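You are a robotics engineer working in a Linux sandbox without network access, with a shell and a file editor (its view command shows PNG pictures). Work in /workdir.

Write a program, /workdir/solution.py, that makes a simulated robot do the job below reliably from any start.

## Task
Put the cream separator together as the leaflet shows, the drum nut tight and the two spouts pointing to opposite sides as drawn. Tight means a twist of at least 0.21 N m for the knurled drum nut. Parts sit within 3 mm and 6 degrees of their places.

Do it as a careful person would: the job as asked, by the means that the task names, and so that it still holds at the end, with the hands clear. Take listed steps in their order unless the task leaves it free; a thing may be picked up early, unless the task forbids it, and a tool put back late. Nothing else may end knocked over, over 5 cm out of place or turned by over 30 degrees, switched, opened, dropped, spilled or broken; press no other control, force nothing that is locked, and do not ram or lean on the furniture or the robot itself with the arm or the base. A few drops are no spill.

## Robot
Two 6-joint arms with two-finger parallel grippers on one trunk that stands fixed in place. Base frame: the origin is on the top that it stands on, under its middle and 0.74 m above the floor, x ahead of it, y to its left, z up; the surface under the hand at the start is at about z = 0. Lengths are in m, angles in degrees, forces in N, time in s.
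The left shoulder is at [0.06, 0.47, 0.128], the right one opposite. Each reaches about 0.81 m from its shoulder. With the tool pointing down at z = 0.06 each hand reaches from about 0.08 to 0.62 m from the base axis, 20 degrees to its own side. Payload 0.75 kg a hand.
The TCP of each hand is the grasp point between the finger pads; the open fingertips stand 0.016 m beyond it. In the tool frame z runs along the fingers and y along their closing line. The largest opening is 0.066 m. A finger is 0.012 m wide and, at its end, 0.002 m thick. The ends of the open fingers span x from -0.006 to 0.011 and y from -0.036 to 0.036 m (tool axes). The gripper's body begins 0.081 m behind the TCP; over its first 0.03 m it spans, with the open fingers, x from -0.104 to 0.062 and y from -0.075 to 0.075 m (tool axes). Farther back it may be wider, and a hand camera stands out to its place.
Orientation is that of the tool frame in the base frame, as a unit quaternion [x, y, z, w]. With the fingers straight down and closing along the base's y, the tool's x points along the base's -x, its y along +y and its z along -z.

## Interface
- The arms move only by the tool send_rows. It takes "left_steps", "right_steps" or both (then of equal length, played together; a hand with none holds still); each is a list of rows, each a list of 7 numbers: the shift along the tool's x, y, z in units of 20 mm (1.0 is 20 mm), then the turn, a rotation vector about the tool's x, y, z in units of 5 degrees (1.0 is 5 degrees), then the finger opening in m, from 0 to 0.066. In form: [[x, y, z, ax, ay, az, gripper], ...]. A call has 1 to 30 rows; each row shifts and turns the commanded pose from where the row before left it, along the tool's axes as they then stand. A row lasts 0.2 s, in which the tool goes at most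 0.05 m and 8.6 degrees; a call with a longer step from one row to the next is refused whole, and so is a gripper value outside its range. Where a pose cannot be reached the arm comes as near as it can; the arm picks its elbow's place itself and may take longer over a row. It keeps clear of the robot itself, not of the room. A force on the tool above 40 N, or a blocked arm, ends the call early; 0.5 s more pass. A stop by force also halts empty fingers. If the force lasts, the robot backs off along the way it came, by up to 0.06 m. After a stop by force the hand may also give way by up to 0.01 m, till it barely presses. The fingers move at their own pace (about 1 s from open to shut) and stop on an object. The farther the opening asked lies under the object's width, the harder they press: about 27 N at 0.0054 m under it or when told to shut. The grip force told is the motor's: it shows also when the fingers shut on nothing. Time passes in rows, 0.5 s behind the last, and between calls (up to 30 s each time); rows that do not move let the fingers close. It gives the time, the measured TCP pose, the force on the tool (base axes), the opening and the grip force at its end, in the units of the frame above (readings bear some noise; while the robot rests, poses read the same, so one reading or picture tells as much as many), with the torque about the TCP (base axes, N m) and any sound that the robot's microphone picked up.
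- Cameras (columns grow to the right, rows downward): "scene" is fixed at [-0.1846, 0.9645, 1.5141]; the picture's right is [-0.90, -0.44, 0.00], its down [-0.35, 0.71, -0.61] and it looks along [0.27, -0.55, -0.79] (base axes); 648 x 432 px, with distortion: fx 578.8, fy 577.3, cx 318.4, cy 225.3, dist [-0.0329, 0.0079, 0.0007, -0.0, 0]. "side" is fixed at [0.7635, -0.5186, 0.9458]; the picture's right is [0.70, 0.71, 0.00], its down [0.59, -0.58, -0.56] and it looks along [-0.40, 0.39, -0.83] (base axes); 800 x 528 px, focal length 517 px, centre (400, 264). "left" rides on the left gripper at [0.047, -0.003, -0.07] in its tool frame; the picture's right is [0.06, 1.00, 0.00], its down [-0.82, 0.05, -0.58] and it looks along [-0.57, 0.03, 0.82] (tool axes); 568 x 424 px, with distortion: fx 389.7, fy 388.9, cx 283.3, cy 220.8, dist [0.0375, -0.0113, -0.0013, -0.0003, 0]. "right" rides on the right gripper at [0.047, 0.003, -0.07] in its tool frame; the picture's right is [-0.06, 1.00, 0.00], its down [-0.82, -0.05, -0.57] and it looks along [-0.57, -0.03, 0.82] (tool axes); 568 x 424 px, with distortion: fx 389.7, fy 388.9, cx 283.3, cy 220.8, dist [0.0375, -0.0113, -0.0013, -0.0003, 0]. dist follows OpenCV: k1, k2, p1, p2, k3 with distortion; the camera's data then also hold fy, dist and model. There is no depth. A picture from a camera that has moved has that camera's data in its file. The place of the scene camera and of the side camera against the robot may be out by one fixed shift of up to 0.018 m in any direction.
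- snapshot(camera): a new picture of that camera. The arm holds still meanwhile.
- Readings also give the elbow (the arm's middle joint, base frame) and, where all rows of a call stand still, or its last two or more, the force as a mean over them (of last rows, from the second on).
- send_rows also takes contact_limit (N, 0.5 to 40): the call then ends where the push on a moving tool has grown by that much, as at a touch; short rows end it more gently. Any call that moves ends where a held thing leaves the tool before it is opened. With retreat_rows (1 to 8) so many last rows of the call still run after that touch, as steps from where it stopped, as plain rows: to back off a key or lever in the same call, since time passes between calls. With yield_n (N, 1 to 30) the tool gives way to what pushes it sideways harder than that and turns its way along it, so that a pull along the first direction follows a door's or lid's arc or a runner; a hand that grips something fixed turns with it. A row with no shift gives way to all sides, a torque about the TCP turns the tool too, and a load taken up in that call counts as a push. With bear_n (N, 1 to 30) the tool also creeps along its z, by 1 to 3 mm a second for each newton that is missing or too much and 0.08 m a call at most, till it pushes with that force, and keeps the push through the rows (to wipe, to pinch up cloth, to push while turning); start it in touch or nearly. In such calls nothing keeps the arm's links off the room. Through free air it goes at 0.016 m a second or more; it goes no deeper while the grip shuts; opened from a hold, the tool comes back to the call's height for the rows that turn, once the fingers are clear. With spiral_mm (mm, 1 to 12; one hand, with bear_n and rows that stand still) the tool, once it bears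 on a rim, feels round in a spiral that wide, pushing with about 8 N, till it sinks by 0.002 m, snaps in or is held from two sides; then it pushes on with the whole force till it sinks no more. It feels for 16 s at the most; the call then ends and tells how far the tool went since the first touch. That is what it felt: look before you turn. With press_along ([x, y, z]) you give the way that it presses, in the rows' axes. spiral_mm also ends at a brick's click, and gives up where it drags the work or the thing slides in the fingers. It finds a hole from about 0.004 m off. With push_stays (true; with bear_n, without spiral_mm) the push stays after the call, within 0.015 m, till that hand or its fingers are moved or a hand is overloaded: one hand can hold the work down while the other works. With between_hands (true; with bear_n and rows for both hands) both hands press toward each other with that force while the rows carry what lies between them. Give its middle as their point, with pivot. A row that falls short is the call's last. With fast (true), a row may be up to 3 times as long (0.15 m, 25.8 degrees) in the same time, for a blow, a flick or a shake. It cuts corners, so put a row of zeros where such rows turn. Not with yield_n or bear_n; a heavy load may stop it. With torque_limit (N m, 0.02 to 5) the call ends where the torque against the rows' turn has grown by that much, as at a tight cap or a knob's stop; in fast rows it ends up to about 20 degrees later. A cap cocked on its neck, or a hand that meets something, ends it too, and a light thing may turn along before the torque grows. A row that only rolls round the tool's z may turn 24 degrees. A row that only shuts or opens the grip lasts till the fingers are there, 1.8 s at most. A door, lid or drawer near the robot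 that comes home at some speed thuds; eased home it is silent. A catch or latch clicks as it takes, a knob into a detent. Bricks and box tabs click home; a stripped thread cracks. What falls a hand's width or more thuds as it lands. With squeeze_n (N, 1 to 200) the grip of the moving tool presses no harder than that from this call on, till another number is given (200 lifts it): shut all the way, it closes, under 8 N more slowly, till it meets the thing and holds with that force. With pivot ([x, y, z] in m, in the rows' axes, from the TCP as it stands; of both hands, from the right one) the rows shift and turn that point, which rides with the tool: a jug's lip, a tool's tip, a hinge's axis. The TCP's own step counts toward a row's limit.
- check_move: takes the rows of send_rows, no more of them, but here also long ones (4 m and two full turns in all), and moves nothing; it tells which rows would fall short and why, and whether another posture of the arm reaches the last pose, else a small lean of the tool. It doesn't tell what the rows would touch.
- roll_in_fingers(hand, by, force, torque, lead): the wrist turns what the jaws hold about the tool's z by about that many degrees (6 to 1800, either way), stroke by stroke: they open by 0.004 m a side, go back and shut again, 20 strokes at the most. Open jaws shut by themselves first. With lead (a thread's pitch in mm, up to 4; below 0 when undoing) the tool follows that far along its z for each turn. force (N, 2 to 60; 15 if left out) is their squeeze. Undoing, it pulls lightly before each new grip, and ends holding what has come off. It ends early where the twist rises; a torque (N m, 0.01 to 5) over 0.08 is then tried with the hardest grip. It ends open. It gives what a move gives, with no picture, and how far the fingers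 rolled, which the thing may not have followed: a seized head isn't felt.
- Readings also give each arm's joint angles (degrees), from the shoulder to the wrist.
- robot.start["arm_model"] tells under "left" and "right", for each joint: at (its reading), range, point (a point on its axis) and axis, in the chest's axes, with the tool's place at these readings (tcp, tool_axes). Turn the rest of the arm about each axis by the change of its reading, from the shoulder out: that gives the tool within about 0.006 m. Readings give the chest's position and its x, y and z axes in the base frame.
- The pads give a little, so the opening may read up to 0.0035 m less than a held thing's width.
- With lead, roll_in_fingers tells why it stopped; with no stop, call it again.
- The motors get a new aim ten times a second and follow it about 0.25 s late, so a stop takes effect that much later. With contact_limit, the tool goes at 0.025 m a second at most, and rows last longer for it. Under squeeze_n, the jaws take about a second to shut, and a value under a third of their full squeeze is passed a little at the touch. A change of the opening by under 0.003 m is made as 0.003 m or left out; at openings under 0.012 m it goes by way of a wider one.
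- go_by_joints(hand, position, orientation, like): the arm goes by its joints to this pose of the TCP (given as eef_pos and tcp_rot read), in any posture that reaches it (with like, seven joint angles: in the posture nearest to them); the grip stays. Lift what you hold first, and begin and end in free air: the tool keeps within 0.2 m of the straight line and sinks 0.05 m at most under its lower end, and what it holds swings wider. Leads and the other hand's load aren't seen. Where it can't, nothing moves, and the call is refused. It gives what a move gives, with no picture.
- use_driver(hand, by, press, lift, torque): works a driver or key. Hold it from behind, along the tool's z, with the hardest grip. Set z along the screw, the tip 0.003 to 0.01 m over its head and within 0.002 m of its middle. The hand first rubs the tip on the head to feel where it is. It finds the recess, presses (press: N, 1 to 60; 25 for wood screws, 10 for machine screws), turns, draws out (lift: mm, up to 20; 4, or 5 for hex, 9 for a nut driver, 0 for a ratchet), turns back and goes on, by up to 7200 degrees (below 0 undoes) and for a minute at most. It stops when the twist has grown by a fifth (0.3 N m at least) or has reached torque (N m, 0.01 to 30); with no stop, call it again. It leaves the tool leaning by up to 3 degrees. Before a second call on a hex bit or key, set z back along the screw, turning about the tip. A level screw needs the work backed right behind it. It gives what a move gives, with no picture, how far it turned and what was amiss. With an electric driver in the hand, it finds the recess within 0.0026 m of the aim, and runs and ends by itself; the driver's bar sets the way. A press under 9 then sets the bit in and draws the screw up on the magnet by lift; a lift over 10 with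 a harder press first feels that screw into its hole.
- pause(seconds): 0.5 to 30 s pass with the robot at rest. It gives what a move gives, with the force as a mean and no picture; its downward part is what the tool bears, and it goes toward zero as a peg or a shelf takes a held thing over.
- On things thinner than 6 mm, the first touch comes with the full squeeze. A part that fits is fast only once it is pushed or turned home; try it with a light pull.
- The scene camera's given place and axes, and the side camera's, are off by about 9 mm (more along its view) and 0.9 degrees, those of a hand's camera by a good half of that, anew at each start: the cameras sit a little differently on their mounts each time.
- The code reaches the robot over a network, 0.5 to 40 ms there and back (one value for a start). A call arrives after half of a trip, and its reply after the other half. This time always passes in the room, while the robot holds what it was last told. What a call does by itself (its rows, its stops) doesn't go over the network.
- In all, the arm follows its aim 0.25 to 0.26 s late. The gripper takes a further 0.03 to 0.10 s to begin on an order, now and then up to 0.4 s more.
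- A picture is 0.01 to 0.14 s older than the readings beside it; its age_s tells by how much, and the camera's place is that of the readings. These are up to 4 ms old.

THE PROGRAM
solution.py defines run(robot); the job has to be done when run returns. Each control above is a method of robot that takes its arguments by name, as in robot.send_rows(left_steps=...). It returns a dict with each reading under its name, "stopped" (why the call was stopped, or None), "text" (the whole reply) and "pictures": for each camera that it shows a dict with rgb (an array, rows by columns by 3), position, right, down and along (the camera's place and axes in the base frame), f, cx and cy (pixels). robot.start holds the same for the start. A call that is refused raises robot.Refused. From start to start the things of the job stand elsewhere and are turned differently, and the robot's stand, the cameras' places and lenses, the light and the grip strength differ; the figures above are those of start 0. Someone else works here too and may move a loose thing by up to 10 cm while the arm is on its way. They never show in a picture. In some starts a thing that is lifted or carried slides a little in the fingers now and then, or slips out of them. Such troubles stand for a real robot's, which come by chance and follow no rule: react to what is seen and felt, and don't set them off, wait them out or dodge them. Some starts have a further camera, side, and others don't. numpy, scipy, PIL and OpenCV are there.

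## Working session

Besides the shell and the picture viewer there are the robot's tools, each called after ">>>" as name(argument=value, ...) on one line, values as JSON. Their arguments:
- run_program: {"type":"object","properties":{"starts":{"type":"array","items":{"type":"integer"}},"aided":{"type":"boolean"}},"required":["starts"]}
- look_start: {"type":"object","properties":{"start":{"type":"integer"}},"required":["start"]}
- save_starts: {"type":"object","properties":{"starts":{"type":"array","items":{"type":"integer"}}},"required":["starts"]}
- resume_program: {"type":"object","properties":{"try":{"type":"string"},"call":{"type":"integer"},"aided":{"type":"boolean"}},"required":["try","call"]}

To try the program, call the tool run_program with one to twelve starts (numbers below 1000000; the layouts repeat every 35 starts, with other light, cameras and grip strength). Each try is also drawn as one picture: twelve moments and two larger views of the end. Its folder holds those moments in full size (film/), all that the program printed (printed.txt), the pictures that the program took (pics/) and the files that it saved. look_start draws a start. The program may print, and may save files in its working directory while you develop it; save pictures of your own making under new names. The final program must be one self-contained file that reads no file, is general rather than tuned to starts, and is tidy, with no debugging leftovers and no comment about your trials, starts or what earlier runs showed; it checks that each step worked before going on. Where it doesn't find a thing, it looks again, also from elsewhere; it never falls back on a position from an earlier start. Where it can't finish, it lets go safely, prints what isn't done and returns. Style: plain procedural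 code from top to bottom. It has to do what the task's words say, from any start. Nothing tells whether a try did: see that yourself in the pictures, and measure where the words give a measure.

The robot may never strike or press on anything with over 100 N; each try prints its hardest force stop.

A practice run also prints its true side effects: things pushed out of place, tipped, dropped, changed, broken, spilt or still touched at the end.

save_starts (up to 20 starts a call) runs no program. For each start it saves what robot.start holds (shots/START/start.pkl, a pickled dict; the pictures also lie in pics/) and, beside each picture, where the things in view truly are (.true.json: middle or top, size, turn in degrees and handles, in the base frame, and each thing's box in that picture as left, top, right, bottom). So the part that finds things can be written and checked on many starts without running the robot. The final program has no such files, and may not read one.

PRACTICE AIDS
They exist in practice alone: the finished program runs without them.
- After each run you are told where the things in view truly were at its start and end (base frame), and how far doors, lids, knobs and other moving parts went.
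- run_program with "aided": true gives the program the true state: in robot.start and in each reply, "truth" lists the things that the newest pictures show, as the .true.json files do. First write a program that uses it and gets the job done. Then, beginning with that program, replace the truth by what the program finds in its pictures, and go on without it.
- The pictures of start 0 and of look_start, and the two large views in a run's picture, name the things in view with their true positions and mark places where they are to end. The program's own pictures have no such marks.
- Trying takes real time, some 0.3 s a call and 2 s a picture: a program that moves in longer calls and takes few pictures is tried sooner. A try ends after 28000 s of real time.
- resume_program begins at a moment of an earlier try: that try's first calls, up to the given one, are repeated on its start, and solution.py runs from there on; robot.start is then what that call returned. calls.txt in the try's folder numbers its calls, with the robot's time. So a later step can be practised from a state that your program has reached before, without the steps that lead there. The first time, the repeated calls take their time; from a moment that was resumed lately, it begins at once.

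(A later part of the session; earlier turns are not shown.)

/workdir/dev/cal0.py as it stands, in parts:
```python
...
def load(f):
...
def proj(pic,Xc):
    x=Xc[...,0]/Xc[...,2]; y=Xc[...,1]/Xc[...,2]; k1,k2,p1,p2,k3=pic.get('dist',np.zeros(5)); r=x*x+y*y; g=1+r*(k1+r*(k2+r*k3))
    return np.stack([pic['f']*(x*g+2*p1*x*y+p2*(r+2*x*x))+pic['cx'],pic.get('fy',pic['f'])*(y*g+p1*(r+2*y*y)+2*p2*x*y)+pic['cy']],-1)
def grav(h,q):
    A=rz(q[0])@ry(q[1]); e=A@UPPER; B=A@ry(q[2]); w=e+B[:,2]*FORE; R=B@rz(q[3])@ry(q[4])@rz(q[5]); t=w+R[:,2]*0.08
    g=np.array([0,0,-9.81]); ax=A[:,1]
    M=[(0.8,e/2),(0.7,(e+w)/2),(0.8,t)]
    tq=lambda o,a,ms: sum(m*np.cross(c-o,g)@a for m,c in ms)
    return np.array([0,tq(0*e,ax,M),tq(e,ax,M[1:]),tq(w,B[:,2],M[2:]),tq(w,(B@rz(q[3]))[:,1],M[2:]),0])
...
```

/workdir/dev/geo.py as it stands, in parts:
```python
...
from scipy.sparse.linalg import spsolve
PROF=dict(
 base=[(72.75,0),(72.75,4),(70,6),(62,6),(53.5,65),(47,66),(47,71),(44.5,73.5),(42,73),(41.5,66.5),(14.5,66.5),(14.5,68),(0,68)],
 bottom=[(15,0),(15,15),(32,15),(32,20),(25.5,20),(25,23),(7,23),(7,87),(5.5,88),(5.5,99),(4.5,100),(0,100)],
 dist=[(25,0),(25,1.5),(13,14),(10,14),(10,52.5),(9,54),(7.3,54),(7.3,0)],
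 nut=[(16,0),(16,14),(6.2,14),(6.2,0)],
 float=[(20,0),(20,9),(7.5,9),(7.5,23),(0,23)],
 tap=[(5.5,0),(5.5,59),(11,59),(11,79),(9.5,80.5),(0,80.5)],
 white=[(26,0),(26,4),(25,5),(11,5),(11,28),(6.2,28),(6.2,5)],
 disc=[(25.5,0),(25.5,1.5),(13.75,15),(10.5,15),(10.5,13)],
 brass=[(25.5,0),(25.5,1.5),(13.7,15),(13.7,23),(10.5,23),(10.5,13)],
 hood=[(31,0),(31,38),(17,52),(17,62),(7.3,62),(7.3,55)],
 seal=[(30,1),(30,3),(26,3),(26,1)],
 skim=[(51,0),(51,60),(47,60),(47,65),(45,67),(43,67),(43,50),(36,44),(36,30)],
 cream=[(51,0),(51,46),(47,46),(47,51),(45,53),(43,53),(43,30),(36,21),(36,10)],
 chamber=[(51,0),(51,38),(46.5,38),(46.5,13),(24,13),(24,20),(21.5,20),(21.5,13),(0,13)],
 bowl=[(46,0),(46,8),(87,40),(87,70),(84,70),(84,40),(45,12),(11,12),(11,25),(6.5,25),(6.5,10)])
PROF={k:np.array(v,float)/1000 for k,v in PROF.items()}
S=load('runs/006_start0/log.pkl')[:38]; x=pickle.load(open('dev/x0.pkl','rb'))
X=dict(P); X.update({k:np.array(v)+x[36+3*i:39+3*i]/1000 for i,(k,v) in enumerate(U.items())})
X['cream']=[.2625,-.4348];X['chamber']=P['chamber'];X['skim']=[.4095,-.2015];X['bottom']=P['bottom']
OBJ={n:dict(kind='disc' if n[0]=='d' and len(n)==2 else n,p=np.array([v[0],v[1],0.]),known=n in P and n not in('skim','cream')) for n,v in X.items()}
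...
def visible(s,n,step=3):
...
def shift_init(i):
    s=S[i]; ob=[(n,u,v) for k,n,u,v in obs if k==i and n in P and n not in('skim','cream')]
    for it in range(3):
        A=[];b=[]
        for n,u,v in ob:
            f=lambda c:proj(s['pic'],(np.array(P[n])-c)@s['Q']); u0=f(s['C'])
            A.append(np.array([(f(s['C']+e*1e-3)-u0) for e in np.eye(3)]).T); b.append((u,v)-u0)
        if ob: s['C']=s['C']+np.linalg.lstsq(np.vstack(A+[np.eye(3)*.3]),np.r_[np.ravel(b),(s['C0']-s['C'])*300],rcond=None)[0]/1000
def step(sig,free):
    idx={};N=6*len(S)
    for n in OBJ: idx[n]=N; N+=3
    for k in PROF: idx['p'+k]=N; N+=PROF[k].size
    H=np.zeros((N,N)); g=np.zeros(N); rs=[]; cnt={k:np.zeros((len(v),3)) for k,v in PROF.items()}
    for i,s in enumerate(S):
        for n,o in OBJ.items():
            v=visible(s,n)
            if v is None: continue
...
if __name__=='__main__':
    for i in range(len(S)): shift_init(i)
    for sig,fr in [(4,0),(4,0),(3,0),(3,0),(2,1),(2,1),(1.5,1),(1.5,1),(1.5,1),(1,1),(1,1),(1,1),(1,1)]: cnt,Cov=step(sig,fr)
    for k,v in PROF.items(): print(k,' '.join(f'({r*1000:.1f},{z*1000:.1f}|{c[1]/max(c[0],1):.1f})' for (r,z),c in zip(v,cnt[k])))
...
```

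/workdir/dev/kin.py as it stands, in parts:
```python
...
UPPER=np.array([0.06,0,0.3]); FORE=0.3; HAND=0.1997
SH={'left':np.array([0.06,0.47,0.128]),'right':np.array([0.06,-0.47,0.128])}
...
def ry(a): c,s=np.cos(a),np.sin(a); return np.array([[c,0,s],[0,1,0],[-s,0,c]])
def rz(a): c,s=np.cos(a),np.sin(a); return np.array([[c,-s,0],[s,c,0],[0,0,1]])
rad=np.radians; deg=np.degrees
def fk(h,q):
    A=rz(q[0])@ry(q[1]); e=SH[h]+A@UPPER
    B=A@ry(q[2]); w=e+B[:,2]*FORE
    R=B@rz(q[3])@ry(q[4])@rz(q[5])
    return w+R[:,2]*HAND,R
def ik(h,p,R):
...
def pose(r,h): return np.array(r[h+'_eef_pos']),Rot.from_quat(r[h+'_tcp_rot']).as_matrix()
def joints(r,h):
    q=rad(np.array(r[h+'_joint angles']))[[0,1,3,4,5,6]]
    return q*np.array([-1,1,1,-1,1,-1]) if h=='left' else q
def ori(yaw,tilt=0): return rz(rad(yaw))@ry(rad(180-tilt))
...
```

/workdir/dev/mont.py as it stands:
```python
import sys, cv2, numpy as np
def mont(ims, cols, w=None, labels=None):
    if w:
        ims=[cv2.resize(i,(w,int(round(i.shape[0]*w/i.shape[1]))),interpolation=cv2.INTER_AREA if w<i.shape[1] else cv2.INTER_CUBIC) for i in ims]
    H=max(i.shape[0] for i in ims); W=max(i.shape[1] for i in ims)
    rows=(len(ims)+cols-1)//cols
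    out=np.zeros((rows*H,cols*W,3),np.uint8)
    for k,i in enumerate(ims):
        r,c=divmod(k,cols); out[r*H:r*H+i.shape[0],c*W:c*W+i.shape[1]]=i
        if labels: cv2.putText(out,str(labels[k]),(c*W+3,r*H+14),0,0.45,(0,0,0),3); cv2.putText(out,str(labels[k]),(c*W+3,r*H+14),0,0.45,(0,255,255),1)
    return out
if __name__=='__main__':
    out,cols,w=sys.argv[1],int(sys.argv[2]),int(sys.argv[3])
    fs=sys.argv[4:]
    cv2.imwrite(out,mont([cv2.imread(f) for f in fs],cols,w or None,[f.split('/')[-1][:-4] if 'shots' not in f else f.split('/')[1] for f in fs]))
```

View /workdir/dev/v/a.png

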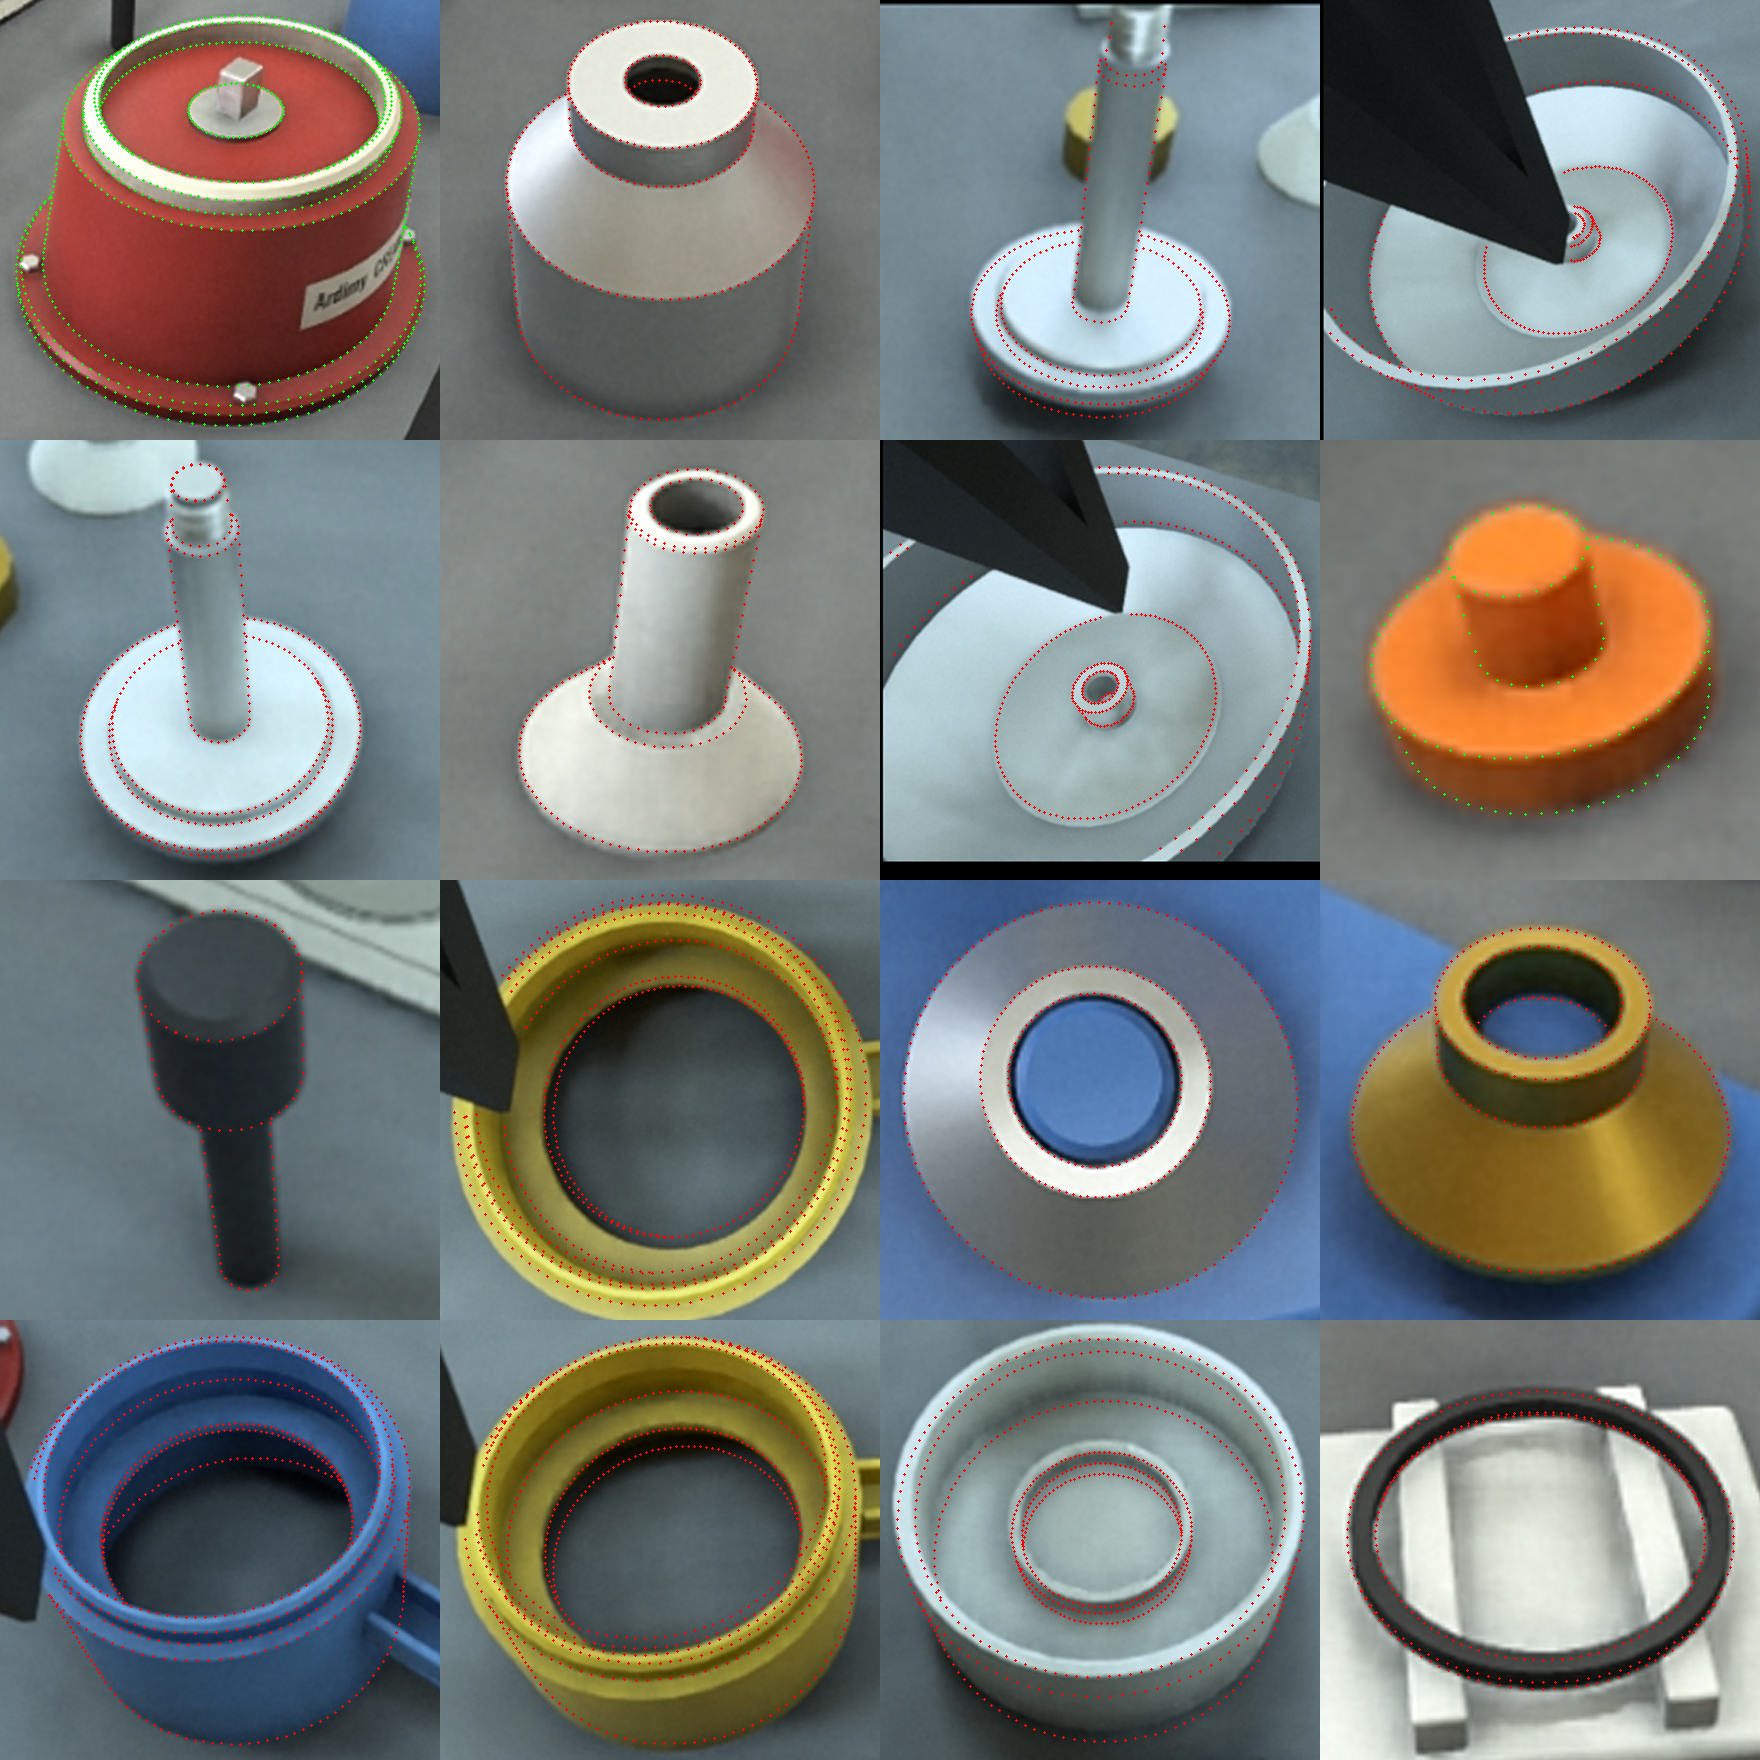

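```bash
cd /workdir; cat >> dev/vis0.py <<'EOF'
def edge_maps(im,blur=1.0):
    gx=cv2.Sobel(im,-1,1,0,scale=.125); gy=cv2.Sobel(im,-1,0,1,scale=.125)
    xx,xy,yy=(gx*gx).sum(2),(gx*gy).sum(2),(gy*gy).sum(2)
    mag=np.sqrt(xx+yy); ang=.5*np.arctan2(2*xy,xx-yy)
    s=mag*mag/(mag*mag+0.5*cv2.GaussianBlur(mag*mag,(0,0),2.5)+2)
    return np.stack([cv2.GaussianBlur(s*np.cos(ang-a)**8,(0,0),blur) for a in np.arange(12)*np.pi/12]).astype(np.float32)
def score(M,uv,nrm):
    b=np.round(np.arctan2(nrm[:,1],nrm[:,0])/np.pi*12).astype(int)%12
    u=np.clip(uv[...,0]+.5,0,M.shape[2]-1).astype(int); v=np.clip(uv[...,1]+.5,0,M.shape[1]-1).astype(int)
    return M[b,v,u].mean(-1)
EOF
python3 - <<'EOF'
s=open('dev/geo.py').read()
i=s.index("PROF=dict("); j=s.index("PROF={k:np.array")
s=s[:i]+'''PROF=dict(
 base=[(72,0),(72,5.5),(70,8),(62,8),(53,65),(46.5,65),(46.5,70),(44,73),(42,72.5),(42,65),(14,65),(14,67),(0,67)],
 bottom=[(15,0),(15,16),(32,16),(32,21),(25.5,21),(25.5,24),(7,24),(7,87),(5.8,88),(5.5,99),(4.9,100),(0,100)],
 dist=[(25,0),(25,1.5),(13.5,15),(10,15),(10,53),(9,54),(7.2,54),(7.2,0)],
 nut=[(16,0),(16,14),(6,14),(6,0)],
 float=[(20,0),(20,9.5),(7.7,9.5),(7.7,23),(0,23)],
 tap=[(5.3,0),(5.3,59),(11,59),(11,80),(9.5,81.5),(0,81.5)],
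 white=[(26,0),(26,5),(11,6),(11,27.5),(6.1,27.5),(6.1,5)],
 disc=[(25.5,0),(25.5,1.3),(13.75,15),(10.4,15),(10.4,0)],
 brass=[(25.5,0),(25.5,1.3),(13.7,14.5),(13.7,23),(10.4,23),(10.4,14)],
 hood=[(31,0),(31,37),(18,52),(18,62),(7.2,62),(7.2,58)],
 seal=[(30,1),(30,3),(26,3),(26,1)],
 skim=[(51,0),(51,60),(46.7,60),(46.7,65.4),(45,67),(43.2,67),(43.2,57),(46.5,55),(46.5,40),(36,39),(36,36)],
 cream=[(51,0),(51,46),(46.7,46),(46.7,51.4),(45,53),(43.2,53),(43.2,43),(46.5,41),(46.5,22),(36,21),(36,18)],
 chamber=[(51,0),(51,38),(47,38),(47,13),(24,13),(24,20),(21.7,20),(21.7,13),(0,13)],
 bowl=[(46,0),(46,8),(87.5,40),(87.5,71),(84,71),(84,40),(47,11),(11,11),(11,26),(6.5,26),(6.5,10)])
'''+s[j:]
s=s.replace("X['cream']=[.2625,-.4348]","X['cream']=[.264,-.4345]").replace("[.4095,-.2015]","[.41,-.2009]")
s=s.replace("def step(sig,free):",'''def coarse(s,rng,st,blur):
    V=[v for v in(visible(s,n,6) for n in OBJ) if v is not None]
    W=np.vstack([v[1] for v in V]); nr=np.vstack([v[3] for v in V]); uv=np.vstack([v[2] for v in V]); k=np.random.permutation(len(W))[:250]; W,nr,uv=W[k],nr[k],uv[k]
    M=edge_maps(s['im'],blur); g=np.arange(-rng,rng+.01,st); D=np.stack(np.meshgrid(g,g,g[::2]),-1).reshape(-1,3)@s['Q'].T
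    J=np.stack([proj(s['pic'],(W-e*1e-3-s['C'])@s['Q'])-uv for e in np.eye(3)])
    sc=score(M,uv+np.tensordot(D,J,1),nr); s['C']=s['C']+D[sc.argmax()]/1000
def step(sig,free):''')
s=s.replace("    for i in range(len(S)): shift_init(i)\n    for sig,fr in [(4,0),(4,0),(3,0),(3,0),","    for s in S: coarse(s,12,1,1.2)\n    for sig,fr in [(2,0),(2,0),(2,0),(2,0),")
open('dev/geo.py','w').write(s)
EOF
time python3 dev/geo.py | tail -17
```

```text
1 1 med 0.14177094399929047
base (71.9,0.0|1.0) (71.9,5.6|0.9) (70.0,8.0|0.5) (61.9,7.9|0.9) (53.0,64.8|0.9) (46.4,64.9|0.9) (46.6,69.9|1.0) (43.0,73.3|0.6) (41.7,71.8|1.0) (42.0,64.8|0.9) (12.1,63.9|0.7) (14.1,66.9|0.9) (0.0,67.0|0.0)
bottom (14.5,0.0|0.2) (15.0,16.0|0.0) (30.8,14.6|0.7) (32.1,21.2|1.0) (26.0,21.2|1.0) (26.0,24.1|0.6) (6.9,24.2|0.9) (7.0,87.0|0.7) (5.9,88.6|0.8) (5.0,100.2|0.9) (4.9,100.0|0.9) (0.0,100.0|0.0)
dist (23.2,0.0|1.0) (25.1,1.9|1.0) (13.4,15.6|0.6) (10.0,15.4|0.7) (10.1,53.0|0.9) (10.1,53.8|0.7) (7.0,54.0|1.0) (7.3,-0.0|1.0)
nut (15.8,0.0|1.0) (16.1,13.9|1.0) (6.0,14.1|1.0) (6.9,0.0|0.8)
float (18.6,0.0|0.8) (20.1,9.8|1.0) (7.6,9.6|1.0) (8.1,22.9|0.9) (0.0,23.0|0.0)
tap (5.0,0.0|0.8) (5.3,59.0|0.0) (10.6,59.4|0.9) (10.9,81.4|0.8) (10.9,81.4|0.8) (0.0,81.5|0.0)
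white (23.7,0.0|0.3) (26.2,5.5|0.9) (10.6,7.2|0.9) (11.2,27.7|0.8) (6.0,27.7|1.0) (6.1,5.0|0.0)
disc (24.4,0.0|0.7) (25.5,1.6|0.9) (13.8,14.9|1.0) (10.4,14.9|1.0) (10.8,-0.0|0.2)
brass (24.1,0.0|0.9) (25.4,1.2|0.9) (13.7,14.3|1.0) (13.8,23.0|0.9) (10.3,23.1|1.0) (9.3,14.8|0.7)
hood (31.1,-0.0|0.4) (31.1,36.9|0.9) (18.0,52.1|1.0) (18.1,62.0|1.0) (7.2,62.0|1.0) (7.9,58.3|0.6)
seal (29.8,0.4|1.0) (29.8,3.9|0.9) (25.8,2.0|0.7) (26.2,0.8|1.0)
skim (51.0,0.0|0.7) (51.0,59.8|0.9) (46.9,60.2|0.8) (46.5,65.2|0.7) (45.1,67.1|0.6) (43.2,66.9|0.9) (43.4,55.6|0.9) (46.5,55.0|0.0) (46.7,39.0|0.7) (35.7,38.6|0.7) (35.9,35.6|0.8)
cream (51.4,0.0|0.8) (51.4,45.8|1.0) (47.2,46.1|0.8) (46.8,51.4|0.7) (45.3,53.1|0.7) (43.5,52.9|1.0) (43.7,41.4|0.9) (46.5,41.0|0.0) (47.5,23.8|0.6) (36.0,21.4|1.0) (37.6,19.2|1.0)
chamber (50.8,0.0|0.6) (51.1,38.3|1.0) (46.6,37.7|1.0) (47.0,12.2|0.7) (24.2,12.2|0.8) (24.5,19.6|1.0) (21.4,18.3|0.8) (22.3,11.2|0.6) (0.0,13.0|0.0)
bowl (46.6,-0.0|0.5) (46.0,8.0|0.0) (85.8,39.6|0.2) (87.0,72.2|0.9) (83.2,72.1|0.9) (84.3,39.9|0.0) (48.5,9.5|0.6) (11.3,10.1|0.8) (11.2,27.5|0.9) (6.1,25.7|0.8) (6.0,9.7|1.0)
{'bottom': [162.8, -175.9], 'seal': [247.3, 19.2], 'dist': [260.9, -110.2], 'd1': [377.1, 396.8], 'd2': [363.3, 317.9], 'd3': [349.6, 239.1], 'd4': [455.9, 383.0], 'd5': [442.1, 304.1], 'd6': [428.3, 225.3], 'd7': [534.8, 369.1], 'd8': [520.9, 290.3], 'brass': [507.2, 211.6], 'hood': [348.8, 113.6], 'skim': [410.1, -200.9], 'cream': [263.2, -434.5], 'chamber': [77.7, -300.9], 'base': [410.2, -20.3], 'float': [525.1, 39.2], 'tap': [535.1, -118.3], 'nut': [197.3, -89.5], 'white': [559.8, -245.6], 'bowl': [559.7, -477.8]}
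real	0m16.744s
user	0m22.041s
sys	0m0.559s
```

View /workdir/dev/v/a.png

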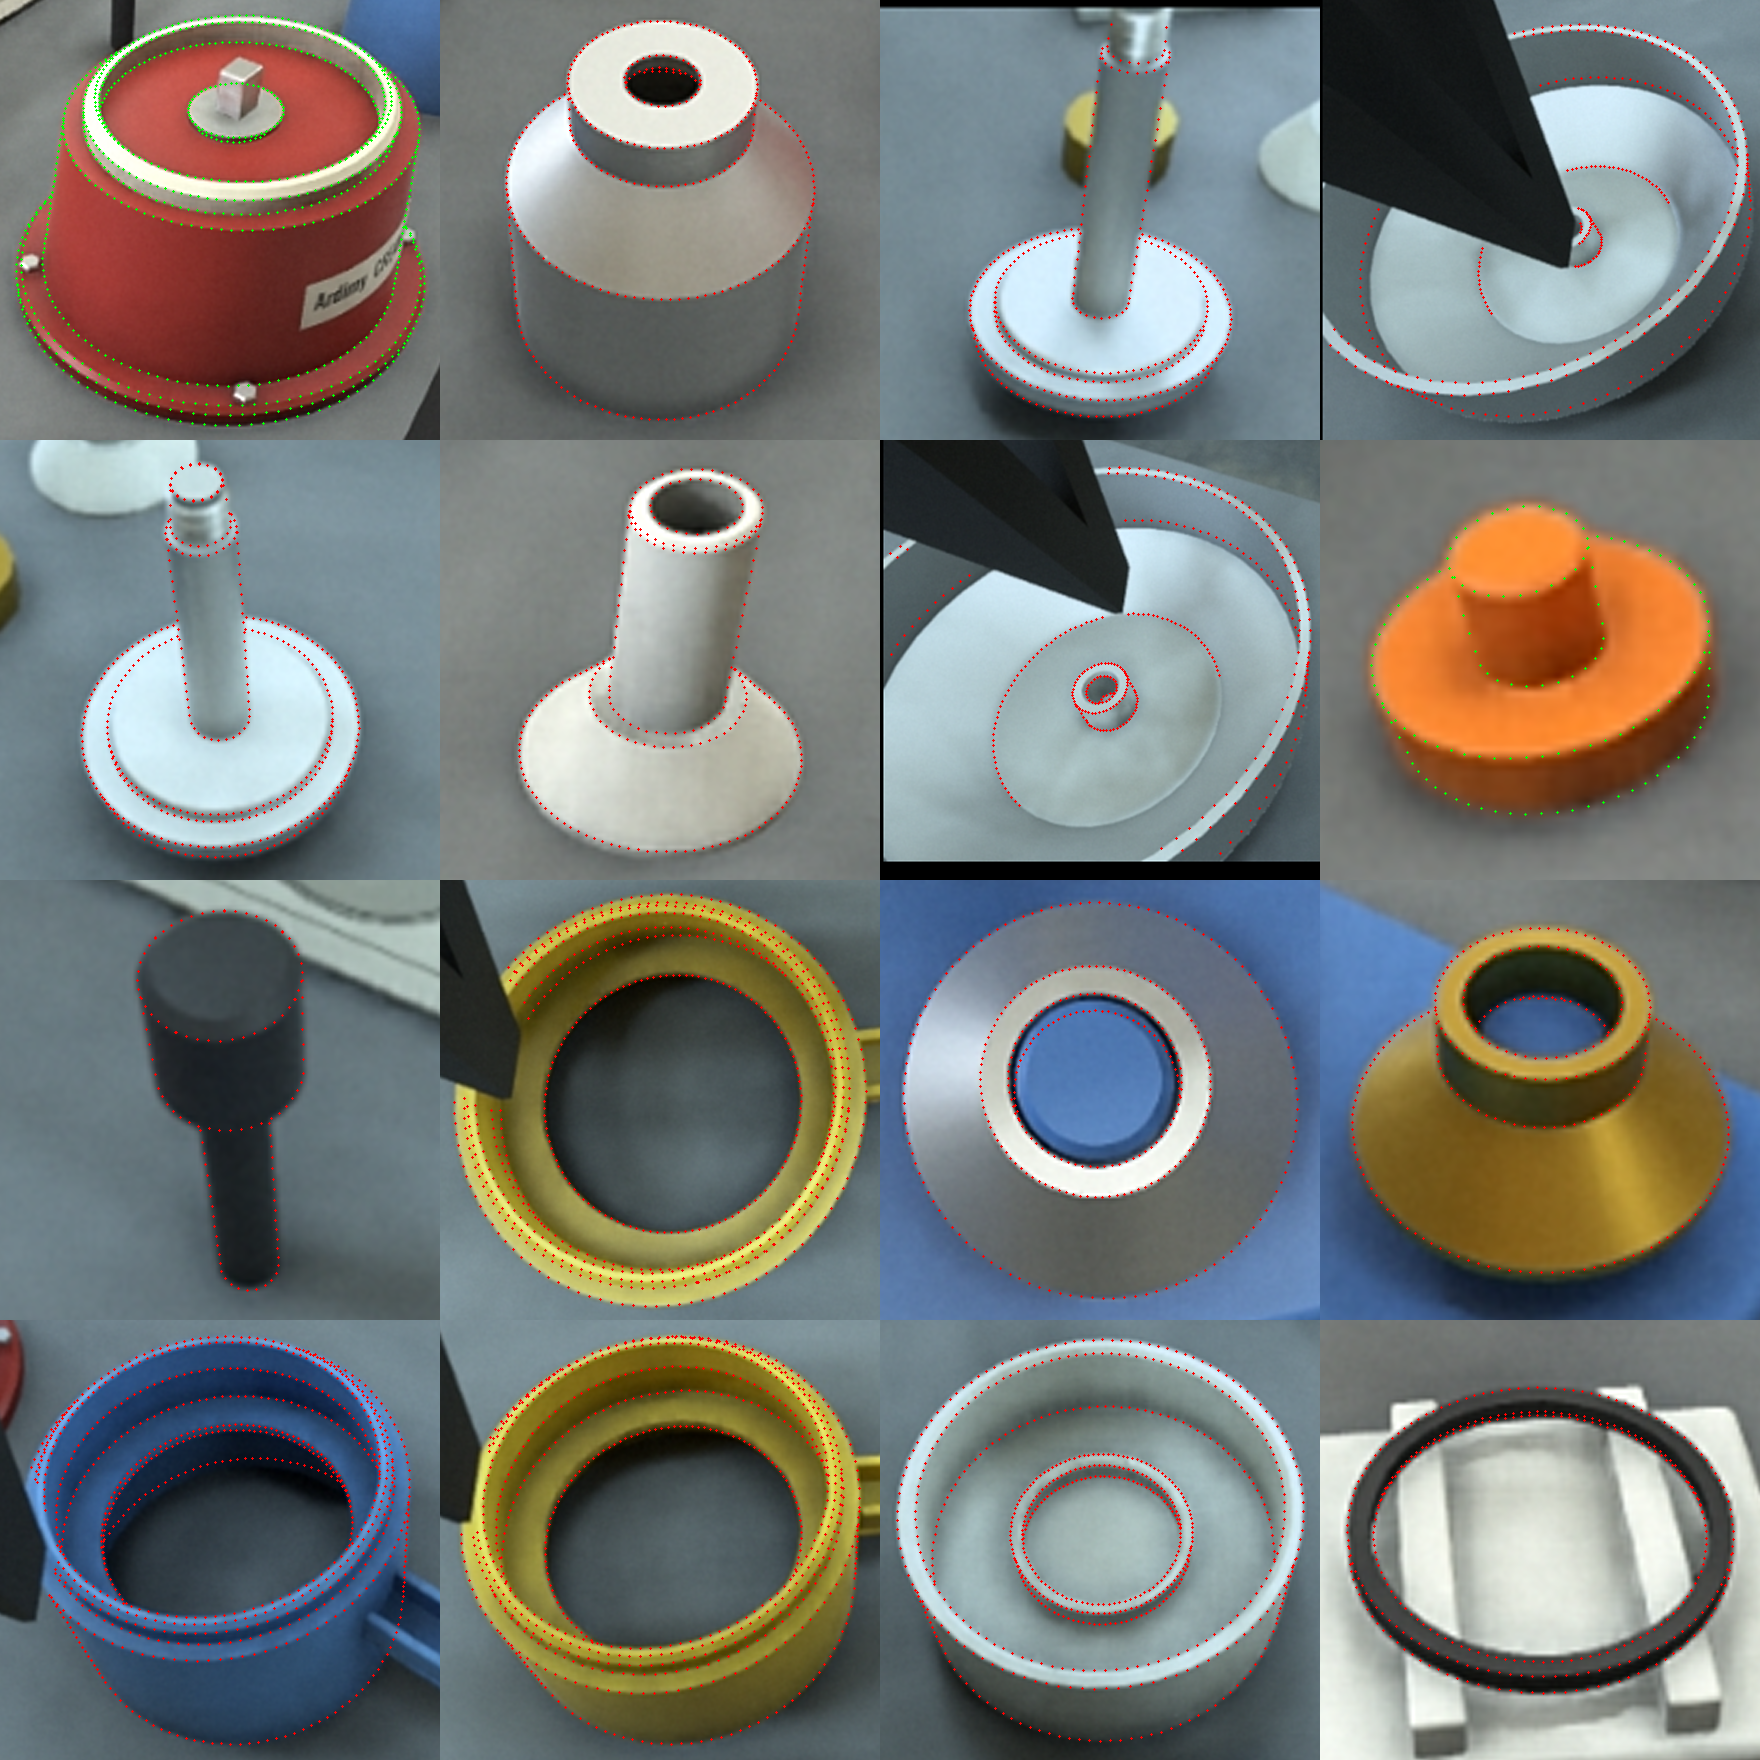

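```bash
cd /workdir; cat > dev/kerr.py <<'EOF'
import sys; sys.path.insert(0,'dev')
from cal0 import *
S,OBJ,PROF=pickle.load(open('dev/geo.pkl','rb'))
def model(s,x):
    h=s['h']; q=s['q']; p0,R0=fk(h,q); qq=q+rad(x[:6])+rad(x[12:18])*grav(h,q)+rad(x[24:30])*q
    p1,R1=fk(h,qq)
    c=R0.T@(s['c']-p0)+x[6:9]/1000; Rc=R0.T@s['Rc']@Rot.from_rotvec(rad(x[9:12])).as_matrix()
    B=Rot.from_rotvec(rad(np.r_[x[18:20],0])).as_matrix()
    return SH[h]+B@(p1+R1@c-SH[h])+x[20:23]/1000,B@R1@Rc
for h in('right','left'):
    T=[s for s in S if s['h']==h]
    for s in T: s['L']=np.linalg.cholesky(np.linalg.inv(s['cov']+np.diag([.1]*3+[.002]*3))).T
    def err(s,x):
        c,Q=model(s,x); return np.r_[(s['C']-c)*1000,deg(Rot.from_matrix(s['Q']@Q.T).as_rotvec())]
    for name,on in dict(off=range(12),grav=range(18),base=list(range(12))+[18,19,20,21,22],both=range(23),gain=list(range(12))+list(range(24,30))).items():
        sg=np.full(30,1e-4); sg[list(on)]=np.array([3]*6+[5]*3+[.5]*3+[3]*6+[1,1,5,5,5,1]+[2]*6)[list(on)]
        o=least_squares(lambda x:np.r_[np.concatenate([s['L']@err(s,x) for s in T]),x/sg],np.zeros(30))
        print(h,name,round(o.cost*2),len(T)*6,o.x[list(on)])
        if name=='grav':
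            for s in T:
                c,Q=model(s,o.x); e=err(s,o.x); print('  ',np.round(deg(s['q'])),e,'tool',np.r_[s['R'].T@e[:3],s['R'].T@e[3:]], np.sqrt(np.diag(s['cov']))[3].round(2))
EOF
python3 dev/kerr.py
```

```text
right off 983 156 [-1.06 -0.06  0.02  2.11  1.51  1.39 10.42 -0.53 -4.11 -0.34  0.47  0.37]
right grav 939 156 [-1.07  0.27 -0.67  2.08  1.47  1.37 10.5  -0.55 -4.9  -0.5   0.5   0.41  0.   -0.04  0.22  1.13 -1.15  0.  ]
   [54. 26. 57. -0. 98.  0.] [-0.11 -0.65 -0.14  0.06  0.05  0.12] tool [ 0.59 -0.29  0.15 -0.07 -0.02 -0.12] 0.07
   [67. 22. 62. -9. 93. 62.] [ 0.51  0.58 -0.91 -0.09  0.06  0.12] tool [-0.4   0.55  0.98  0.06  0.07 -0.13] 0.07
   [ 71. -20. 116.  -0.  83.   0.] [ 0.52 -3.19 -0.46  0.14 -0.1   0.06] tool [ 2.84 -1.54  0.46  0.05 -0.16 -0.06] 0.12
   [ 97. -22. 116. -10.  82.  77.] [ 1.42 -1.97 -0.85 -0.07 -0.07  0.08] tool [-0.45 -2.36  0.91  0.07 -0.04 -0.1 ] 0.13
   [71.  4. 98.  0. 97.  0.] [ 0.13 -2.29 -0.58  0.13 -0.21  0.07] tool [ 1.82 -0.87  1.23  0.17 -0.19 -0.02] 0.14
   [69. 20. 73. -0. 86. -0.] [-0.46 -2.26 -0.44 -0.07  0.08  0.12] tool [ 2.28 -0.36  0.44 -0.05  0.09 -0.12] 0.1
   [ 83.  19.  77. -10.  81.  65.] [-0.47 -0.82 -0.98 -0.15 -0.04  0.07] tool [ 0.87 -0.6   0.86  0.14  0.01 -0.09] 0.1
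   [ 61.   0. 101.  -0.  79.   0.] [ 0.23 -1.78 -0.02  0.04  0.01  0.05] tool [ 1.45 -1.06  0.03 -0.03 -0.03 -0.05] 0.07
   [ 79.  -3. 103. -10.  77.  70.] [ 0.78 -0.82 -0.6  -0.06 -0.05  0.05] tool [-0.49 -0.95  0.7   0.05 -0.03 -0.06] 0.06
   [ 61.  24.  73.   0. 102.  -0.] [-0.11 -1.04 -0.49  0.08 -0.16  0.1 ] tool [ 0.75 -0.42  0.78  0.13 -0.15 -0.06] 0.11
   [34.  2. 98.  1. 81. -1.] [ 1.54  0.56  0.11  0.11  0.05 -0.  ] tool [-1.59 -0.41 -0.13 -0.12 -0.02  0.  ] 0.09
   [ 52.  -1. 100.  -9.  78.  68.] [ 2.79  1.26 -0.53  0.09  0.02  0.03] tool [-2.23  1.96  0.9  -0.08  0.04 -0.01] 0.1
   [ 34.  26.  69.   1. 104.  -0.] [ 1.47  1.27 -0.58  0.12 -0.13  0.06] tool [-2.02  0.21 -0.09 -0.   -0.17 -0.07] 0.15
   [ -0. -41. 135.   1.  86.  -2.] [ 2.81  0.53  0.8   0.38 -0.26 -0.3 ] tool [-2.82  0.49 -0.78 -0.38 -0.28  0.29] 0.21
   [ 42. -40. 133.  -9.  87.  91.] [ 4.3   0.51  1.25  0.37 -0.1  -0.11] tool [-2.6   3.6  -0.78 -0.29  0.21  0.17] 0.22
   [  0. -14. 123.   1.  90.  -1.] [ 2.9   0.64  0.79  0.23 -0.41 -0.37] tool [-2.48  0.61 -1.71 -0.34 -0.42  0.27] 0.29
   [ 84. -50. 140.  -0.  90.   0.] [ 1.63 -2.88  0.24 -0.04 -0.03  0.09] tool [ 2.69 -1.92 -0.26  0.03  0.04 -0.09] 0.18
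   [138. -46. 137. -11.  90. 104.] [ 2.47 -2.07 -0.66 -0.19 -0.12  0.06] tool [-0.73 -3.12  0.77  0.21  0.01 -0.1 ] 0.14
   [ 84. -21. 131.  -0.  89.   1.] [ 1.01 -2.99 -0.19 -0.03 -0.23 -0.02] tool [ 2.64 -1.33  1.12  0.21  0.    0.09] 0.28
   [19. 20. 76.  1. 84. -1.] [-1.62 -0.24  3.62  0.16 -0.34  0.31] tool [ 1.57  0.38 -3.63 -0.04 -0.37 -0.32] 0.43
   [32. 18. 79. -8. 79. 64.] [ 2.41  3.13  0.01  0.16 -0.1  -0.37] tool [-0.48  3.92  0.02 -0.13 -0.    0.4 ] 0.19
   [36. 33. 50.  1. 96.  0.] [ 0.53  1.14 -0.44  0.05  0.06  0.07] tool [-1.1   0.6   0.46 -0.08  0.02 -0.07] 0.12
   [49. 30. 56. -8. 90. 61.] [ 1.89  1.88 -0.68  0.05  0.12  0.07] tool [-1.31  2.26  0.86 -0.04  0.13 -0.07] 0.07
   [-11.  10.  88.   2.  82.  -1.] [ 0.28  0.7   1.56  0.34 -0.17 -0.26] tool [-0.15  0.78 -1.54 -0.37 -0.1   0.26] 0.24
   [ 4.  8. 90. -8. 79. 65.] [ 2.36  1.74  1.36  0.3  -0.11 -0.18] tool [ 0.16  2.9  -1.42 -0.22  0.21  0.21] 0.27
   [-11.  39.  49.   1. 112.  -0.] [ 1.19  0.69  0.79  0.27 -0.28 -0.28] tool [-0.71  0.92 -1.08 -0.39 -0.23  0.15] 0.26
right base 135 156 [-0.75  0.15  0.14  2.35  1.43  1.61 11.93  0.97 -4.23 -0.46  0.46  0.38  0.05 -0.24  5.01 -2.23  0.38]
right both 133 156 [-0.76  0.15  0.36  2.26  1.56  1.59 11.73  1.18 -3.8  -0.56  0.55  0.44  0.    0.   -0.07  1.83  0.23 -0.    0.05 -0.26  5.01 -2.13  0.69]
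right gain 775 156 [-0.85  0.21 -1.2   2.09  1.56  1.26 11.29 -0.56 -3.09 -0.48  0.48  0.46 -0.29  0.25  0.41 -0.8   0.26 -0.16]
left off 212 72 [-1.9   0.81 -0.13  5.02 -1.06 -4.53 -0.69  4.75  0.06 -0.25  0.38  0.14]
left grav 206 72 [-1.87  0.78  0.27  5.11 -0.99 -4.51 -1.08  4.37 -0.31 -0.42  0.28  0.08  0.    0.01 -0.1   1.63 -0.23  0.  ]
   [-51.  10.  91.  -0.  80.  -0.] [ 0.53 -0.93 -0.17  0.07 -0.01 -0.04] tool [-1.05 -0.18  0.16 -0.05  0.05  0.04] 0.06
   [-69.   6.  97.  15.  72. -72.] [ 0.09 -0.19 -0.91 -0.05 -0.11 -0.01] tool [ 0.15 -0.19  0.9   0.05 -0.11 -0.  ] 0.07
   [-51.  37.  59.  -0. 104.  -0.] [ 0.05  0.2   0.45 -0.08  0.05  0.06] tool [ 0.27  0.16 -0.39  0.1  -0.03 -0.03] 0.09
   [-30.  23.  73.  -0.  86.  -0.] [-1.14  0.34  1.41  0.01 -0.01 -0.15] tool [ 1.2  -0.28 -1.37 -0.02  0.    0.15] 0.21
   [-46.  17.  83.  14.  76. -68.] [-1.97  0.84  0.69 -0.08 -0.18 -0.02] tool [ 1.35  1.47 -1.03  0.14 -0.14 -0.02] 0.12
   [-27. -11. 116.  -0.  75.   0.] [-1.42 -0.82  0.02  0.07 -0.15 -0.02] tool [ 0.9  -1.36  0.   -0.13 -0.11  0.02] 0.07
   [-53. -16. 121.  15.  72. -80.] [-2.25  0.23 -0.69 -0.16 -0.27 -0.03] tool [ 2.09  1.1   0.15  0.25 -0.19 -0.04] 0.11
   [-27.  14.  98.  -0.  89.  -0.] [-1.58  0.31  0.69 -0.14 -0.05  0.11] tool [ 1.7  -0.43 -0.13  0.13 -0.11 -0.07] 0.1
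   [-68.  16.  84.   0.  80.  -0.] [ 1.17 -2.37 -0.76  0.17  0.02  0.  ] tool [-2.64  0.16  0.75 -0.05  0.16 -0.  ] 0.08
   [-84.  12.  92.  15.  72. -71.] [ 0.98 -1.23 -0.98  0.01 -0.03  0.02] tool [-1.01 -0.89  1.27 -0.02 -0.02 -0.01] 0.06
   [-68.  47.  44.   0. 109.  -0.] [ 0.99 -0.61 -0.26  0.01 -0.02  0.07] tool [-0.97  0.68 -0.08  0.01  0.   -0.07] 0.12
   [-72.  35.  47.  13.  93. -62.] [ 0.19  0.46 -0.16  0.   -0.03  0.07] tool [-0.07  0.48  0.21 -0.02 -0.03 -0.07] 0.07
left base 18 72 [-1.63  0.47 -0.51  4.95 -0.55 -4.07 -1.19  7.45  3.7  -0.07  0.24 -0.04  0.28 -0.24 -3.06 -3.88 -0.5 ]
left both 17 72 [-1.65  0.36 -0.13  4.98 -0.51 -4.09 -1.13  7.44  3.92 -0.09  0.22 -0.06 -0.    0.01 -0.11  0.28  0.23 -0.    0.28 -0.23 -2.82 -4.03 -0.4 ]
left gain 191 72 [-2.01  0.86 -0.45  5.07 -1.56 -4.49 -0.65  4.71 -0.62 -0.36  0.32  0.09 -0.14  0.18  0.21 -0.5   0.36  0.03]
```

```bash
cd /workdir; python3 -c "
import cv2,sys,pickle,numpy as np
sys.path.insert(0,'dev')
from cal0 import *
from mont import mont
ims=[];lab=[]
for f in (0,35):
  S=load(f'runs/006_start{f}/log.pkl')[38:]
  print([s['r']['left_gripper_width'] for s in S])
  for s in (S if f==0 else S[:1]):
    ims.append((255*(s['pic']['rgb'][:,:,::-1]/255.)**0.5).astype(np.uint8)); lab.append(s['r']['left_gripper_width'])
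cv2.imwrite('dev/v/a.png',mont(ims,3,None,lab))"
```

```text
[0.066, 0.05, 0.03, 0.015, 0.0]
[0.066, 0.0499, 0.0299, 0.0151, 0.0]
```

View /workdir/dev/v/a.png

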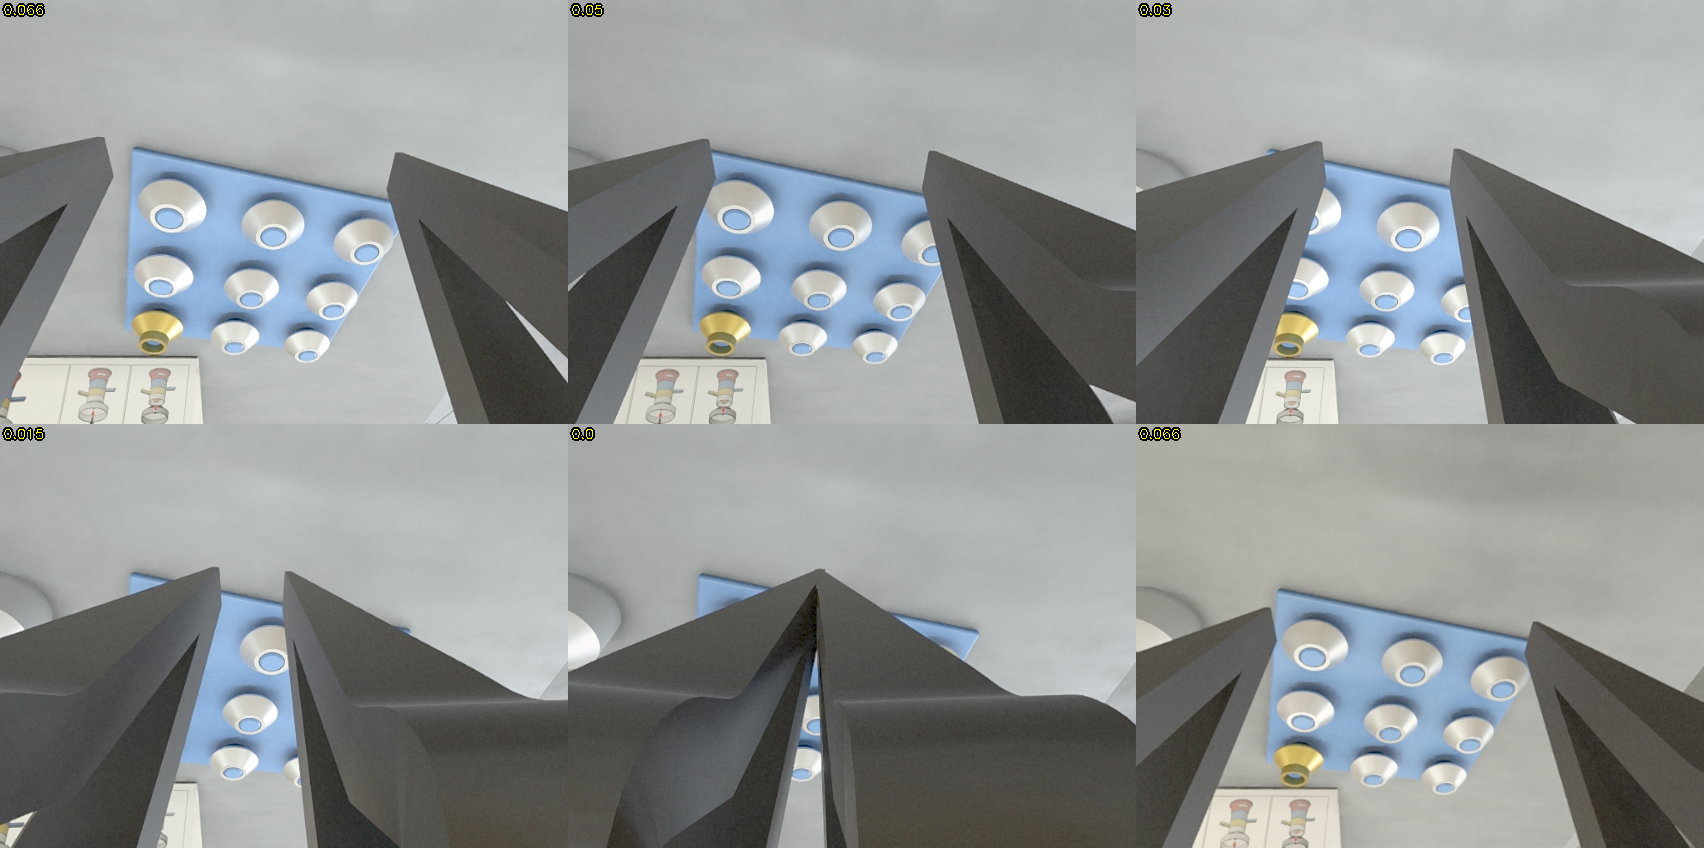

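```bash
cd /workdir; cat >> dev/kin.py <<'EOF'
def jac(h,q):
    A=rz(q[0]); B=A@ry(q[1]); e=SH[h]+B@UPPER; C=B@ry(q[2]); w=e+C[:,2]*FORE; D=C@rz(q[3]); R=D@ry(q[4]); t=w+R[:,2]*HAND
    ax=np.array([A[:,2],A[:,1],A[:,1],C[:,2],D[:,1],R[:,2]]); o=np.array([SH[h],SH[h],e,w,w,w])
    return np.vstack([np.cross(ax,t-o).T,ax.T])
EOF
cat > dev/dyn0.py <<'EOF'
import sys; sys.path.insert(0,'dev')
from cal0 import *
s0=pickle.load(open('shots/0/start.pkl','rb'))
for f in (0,):
 for h in('right','left'):
  L=[l for l in pickle.load(open(f'runs/006_start{f}/log.pkl','rb')) if l['kind']=='move' and l['h']==h]
  p0,R0=pose(s0,h)
  Q=np.array([ik(h,*pose(l['r'],h)) for l in L]); Q2=np.array([joints(l['r'],h) for l in L]); print('ik-vs-read',deg(Q-Q2).std(0),deg(Q-Q2).mean(0)); Q=Q2
  T=np.array([jac(h,q).T@np.r_[l['r'][h+'_force'],l['r'][h+'_moment']] for q,l in zip(Q,L)]); G=np.array([grav(h,q) for q in Q])
  def res(x):
    D=Rot.from_rotvec(rad(x[3:6])).as_matrix()@ori(0)@R0.T
    QC=np.array([ik(h,p0+x[:3]/1000+D@(l['p']-p0),D@l['R']) for l in L])
    return np.r_[(deg(QC-Q)-T*x[6:12]-G*x[12:18]).ravel(),x*1e-3]
  o=least_squares(res,np.zeros(18)); print(h,o.x,'\n rms',res(o.x)[:-18].reshape(-1,6).std(0),'\n T',T.std(0),np.abs(T).max(0), 'start dev',deg(Rot.from_matrix(R0@ori(0).T).as_rotvec()))
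EOF
python3 dev/dyn0.py
```

```text
ik-vs-read [0.05 0.05 0.07 0.06 0.07 0.08] [ 0.01 -0.1   0.13 -0.01 -0.06  0.06]
right [-0.92 -0.66 10.4   0.56 -0.24  0.17 -0.28  0.44 -0.16 -0.32  0.1  -6.52  0.   -0.18 -0.11 -1.55 -0.61  0.  ] 
 rms [0.18 0.77 0.23 0.2  0.25 0.24] 
 T [0.23 0.67 1.99 0.14 1.25 0.03] [0.55 1.86 3.16 0.47 2.27 0.06] start dev [-0.69  0.34 -0.  ]
ik-vs-read [0.05 0.05 0.07 0.04 0.05 0.08] [-0.03 -0.11  0.11  0.02 -0.05 -0.07]
left [ 0.38 -0.96  2.77  0.11  0.08 -0.2  -0.24  0.6  -0.22 -0.03 -0.06 -6.14 -0.   -0.16 -0.14 -1.41 -2.36  0.  ] 
 rms [0.21 0.77 0.22 0.14 0.25 0.22] 
 T [0.24 0.62 2.15 0.11 1.44 0.02] [0.73 1.84 3.16 0.18 2.44 0.06] start dev [ 0.46  0.34 -0.11]
```

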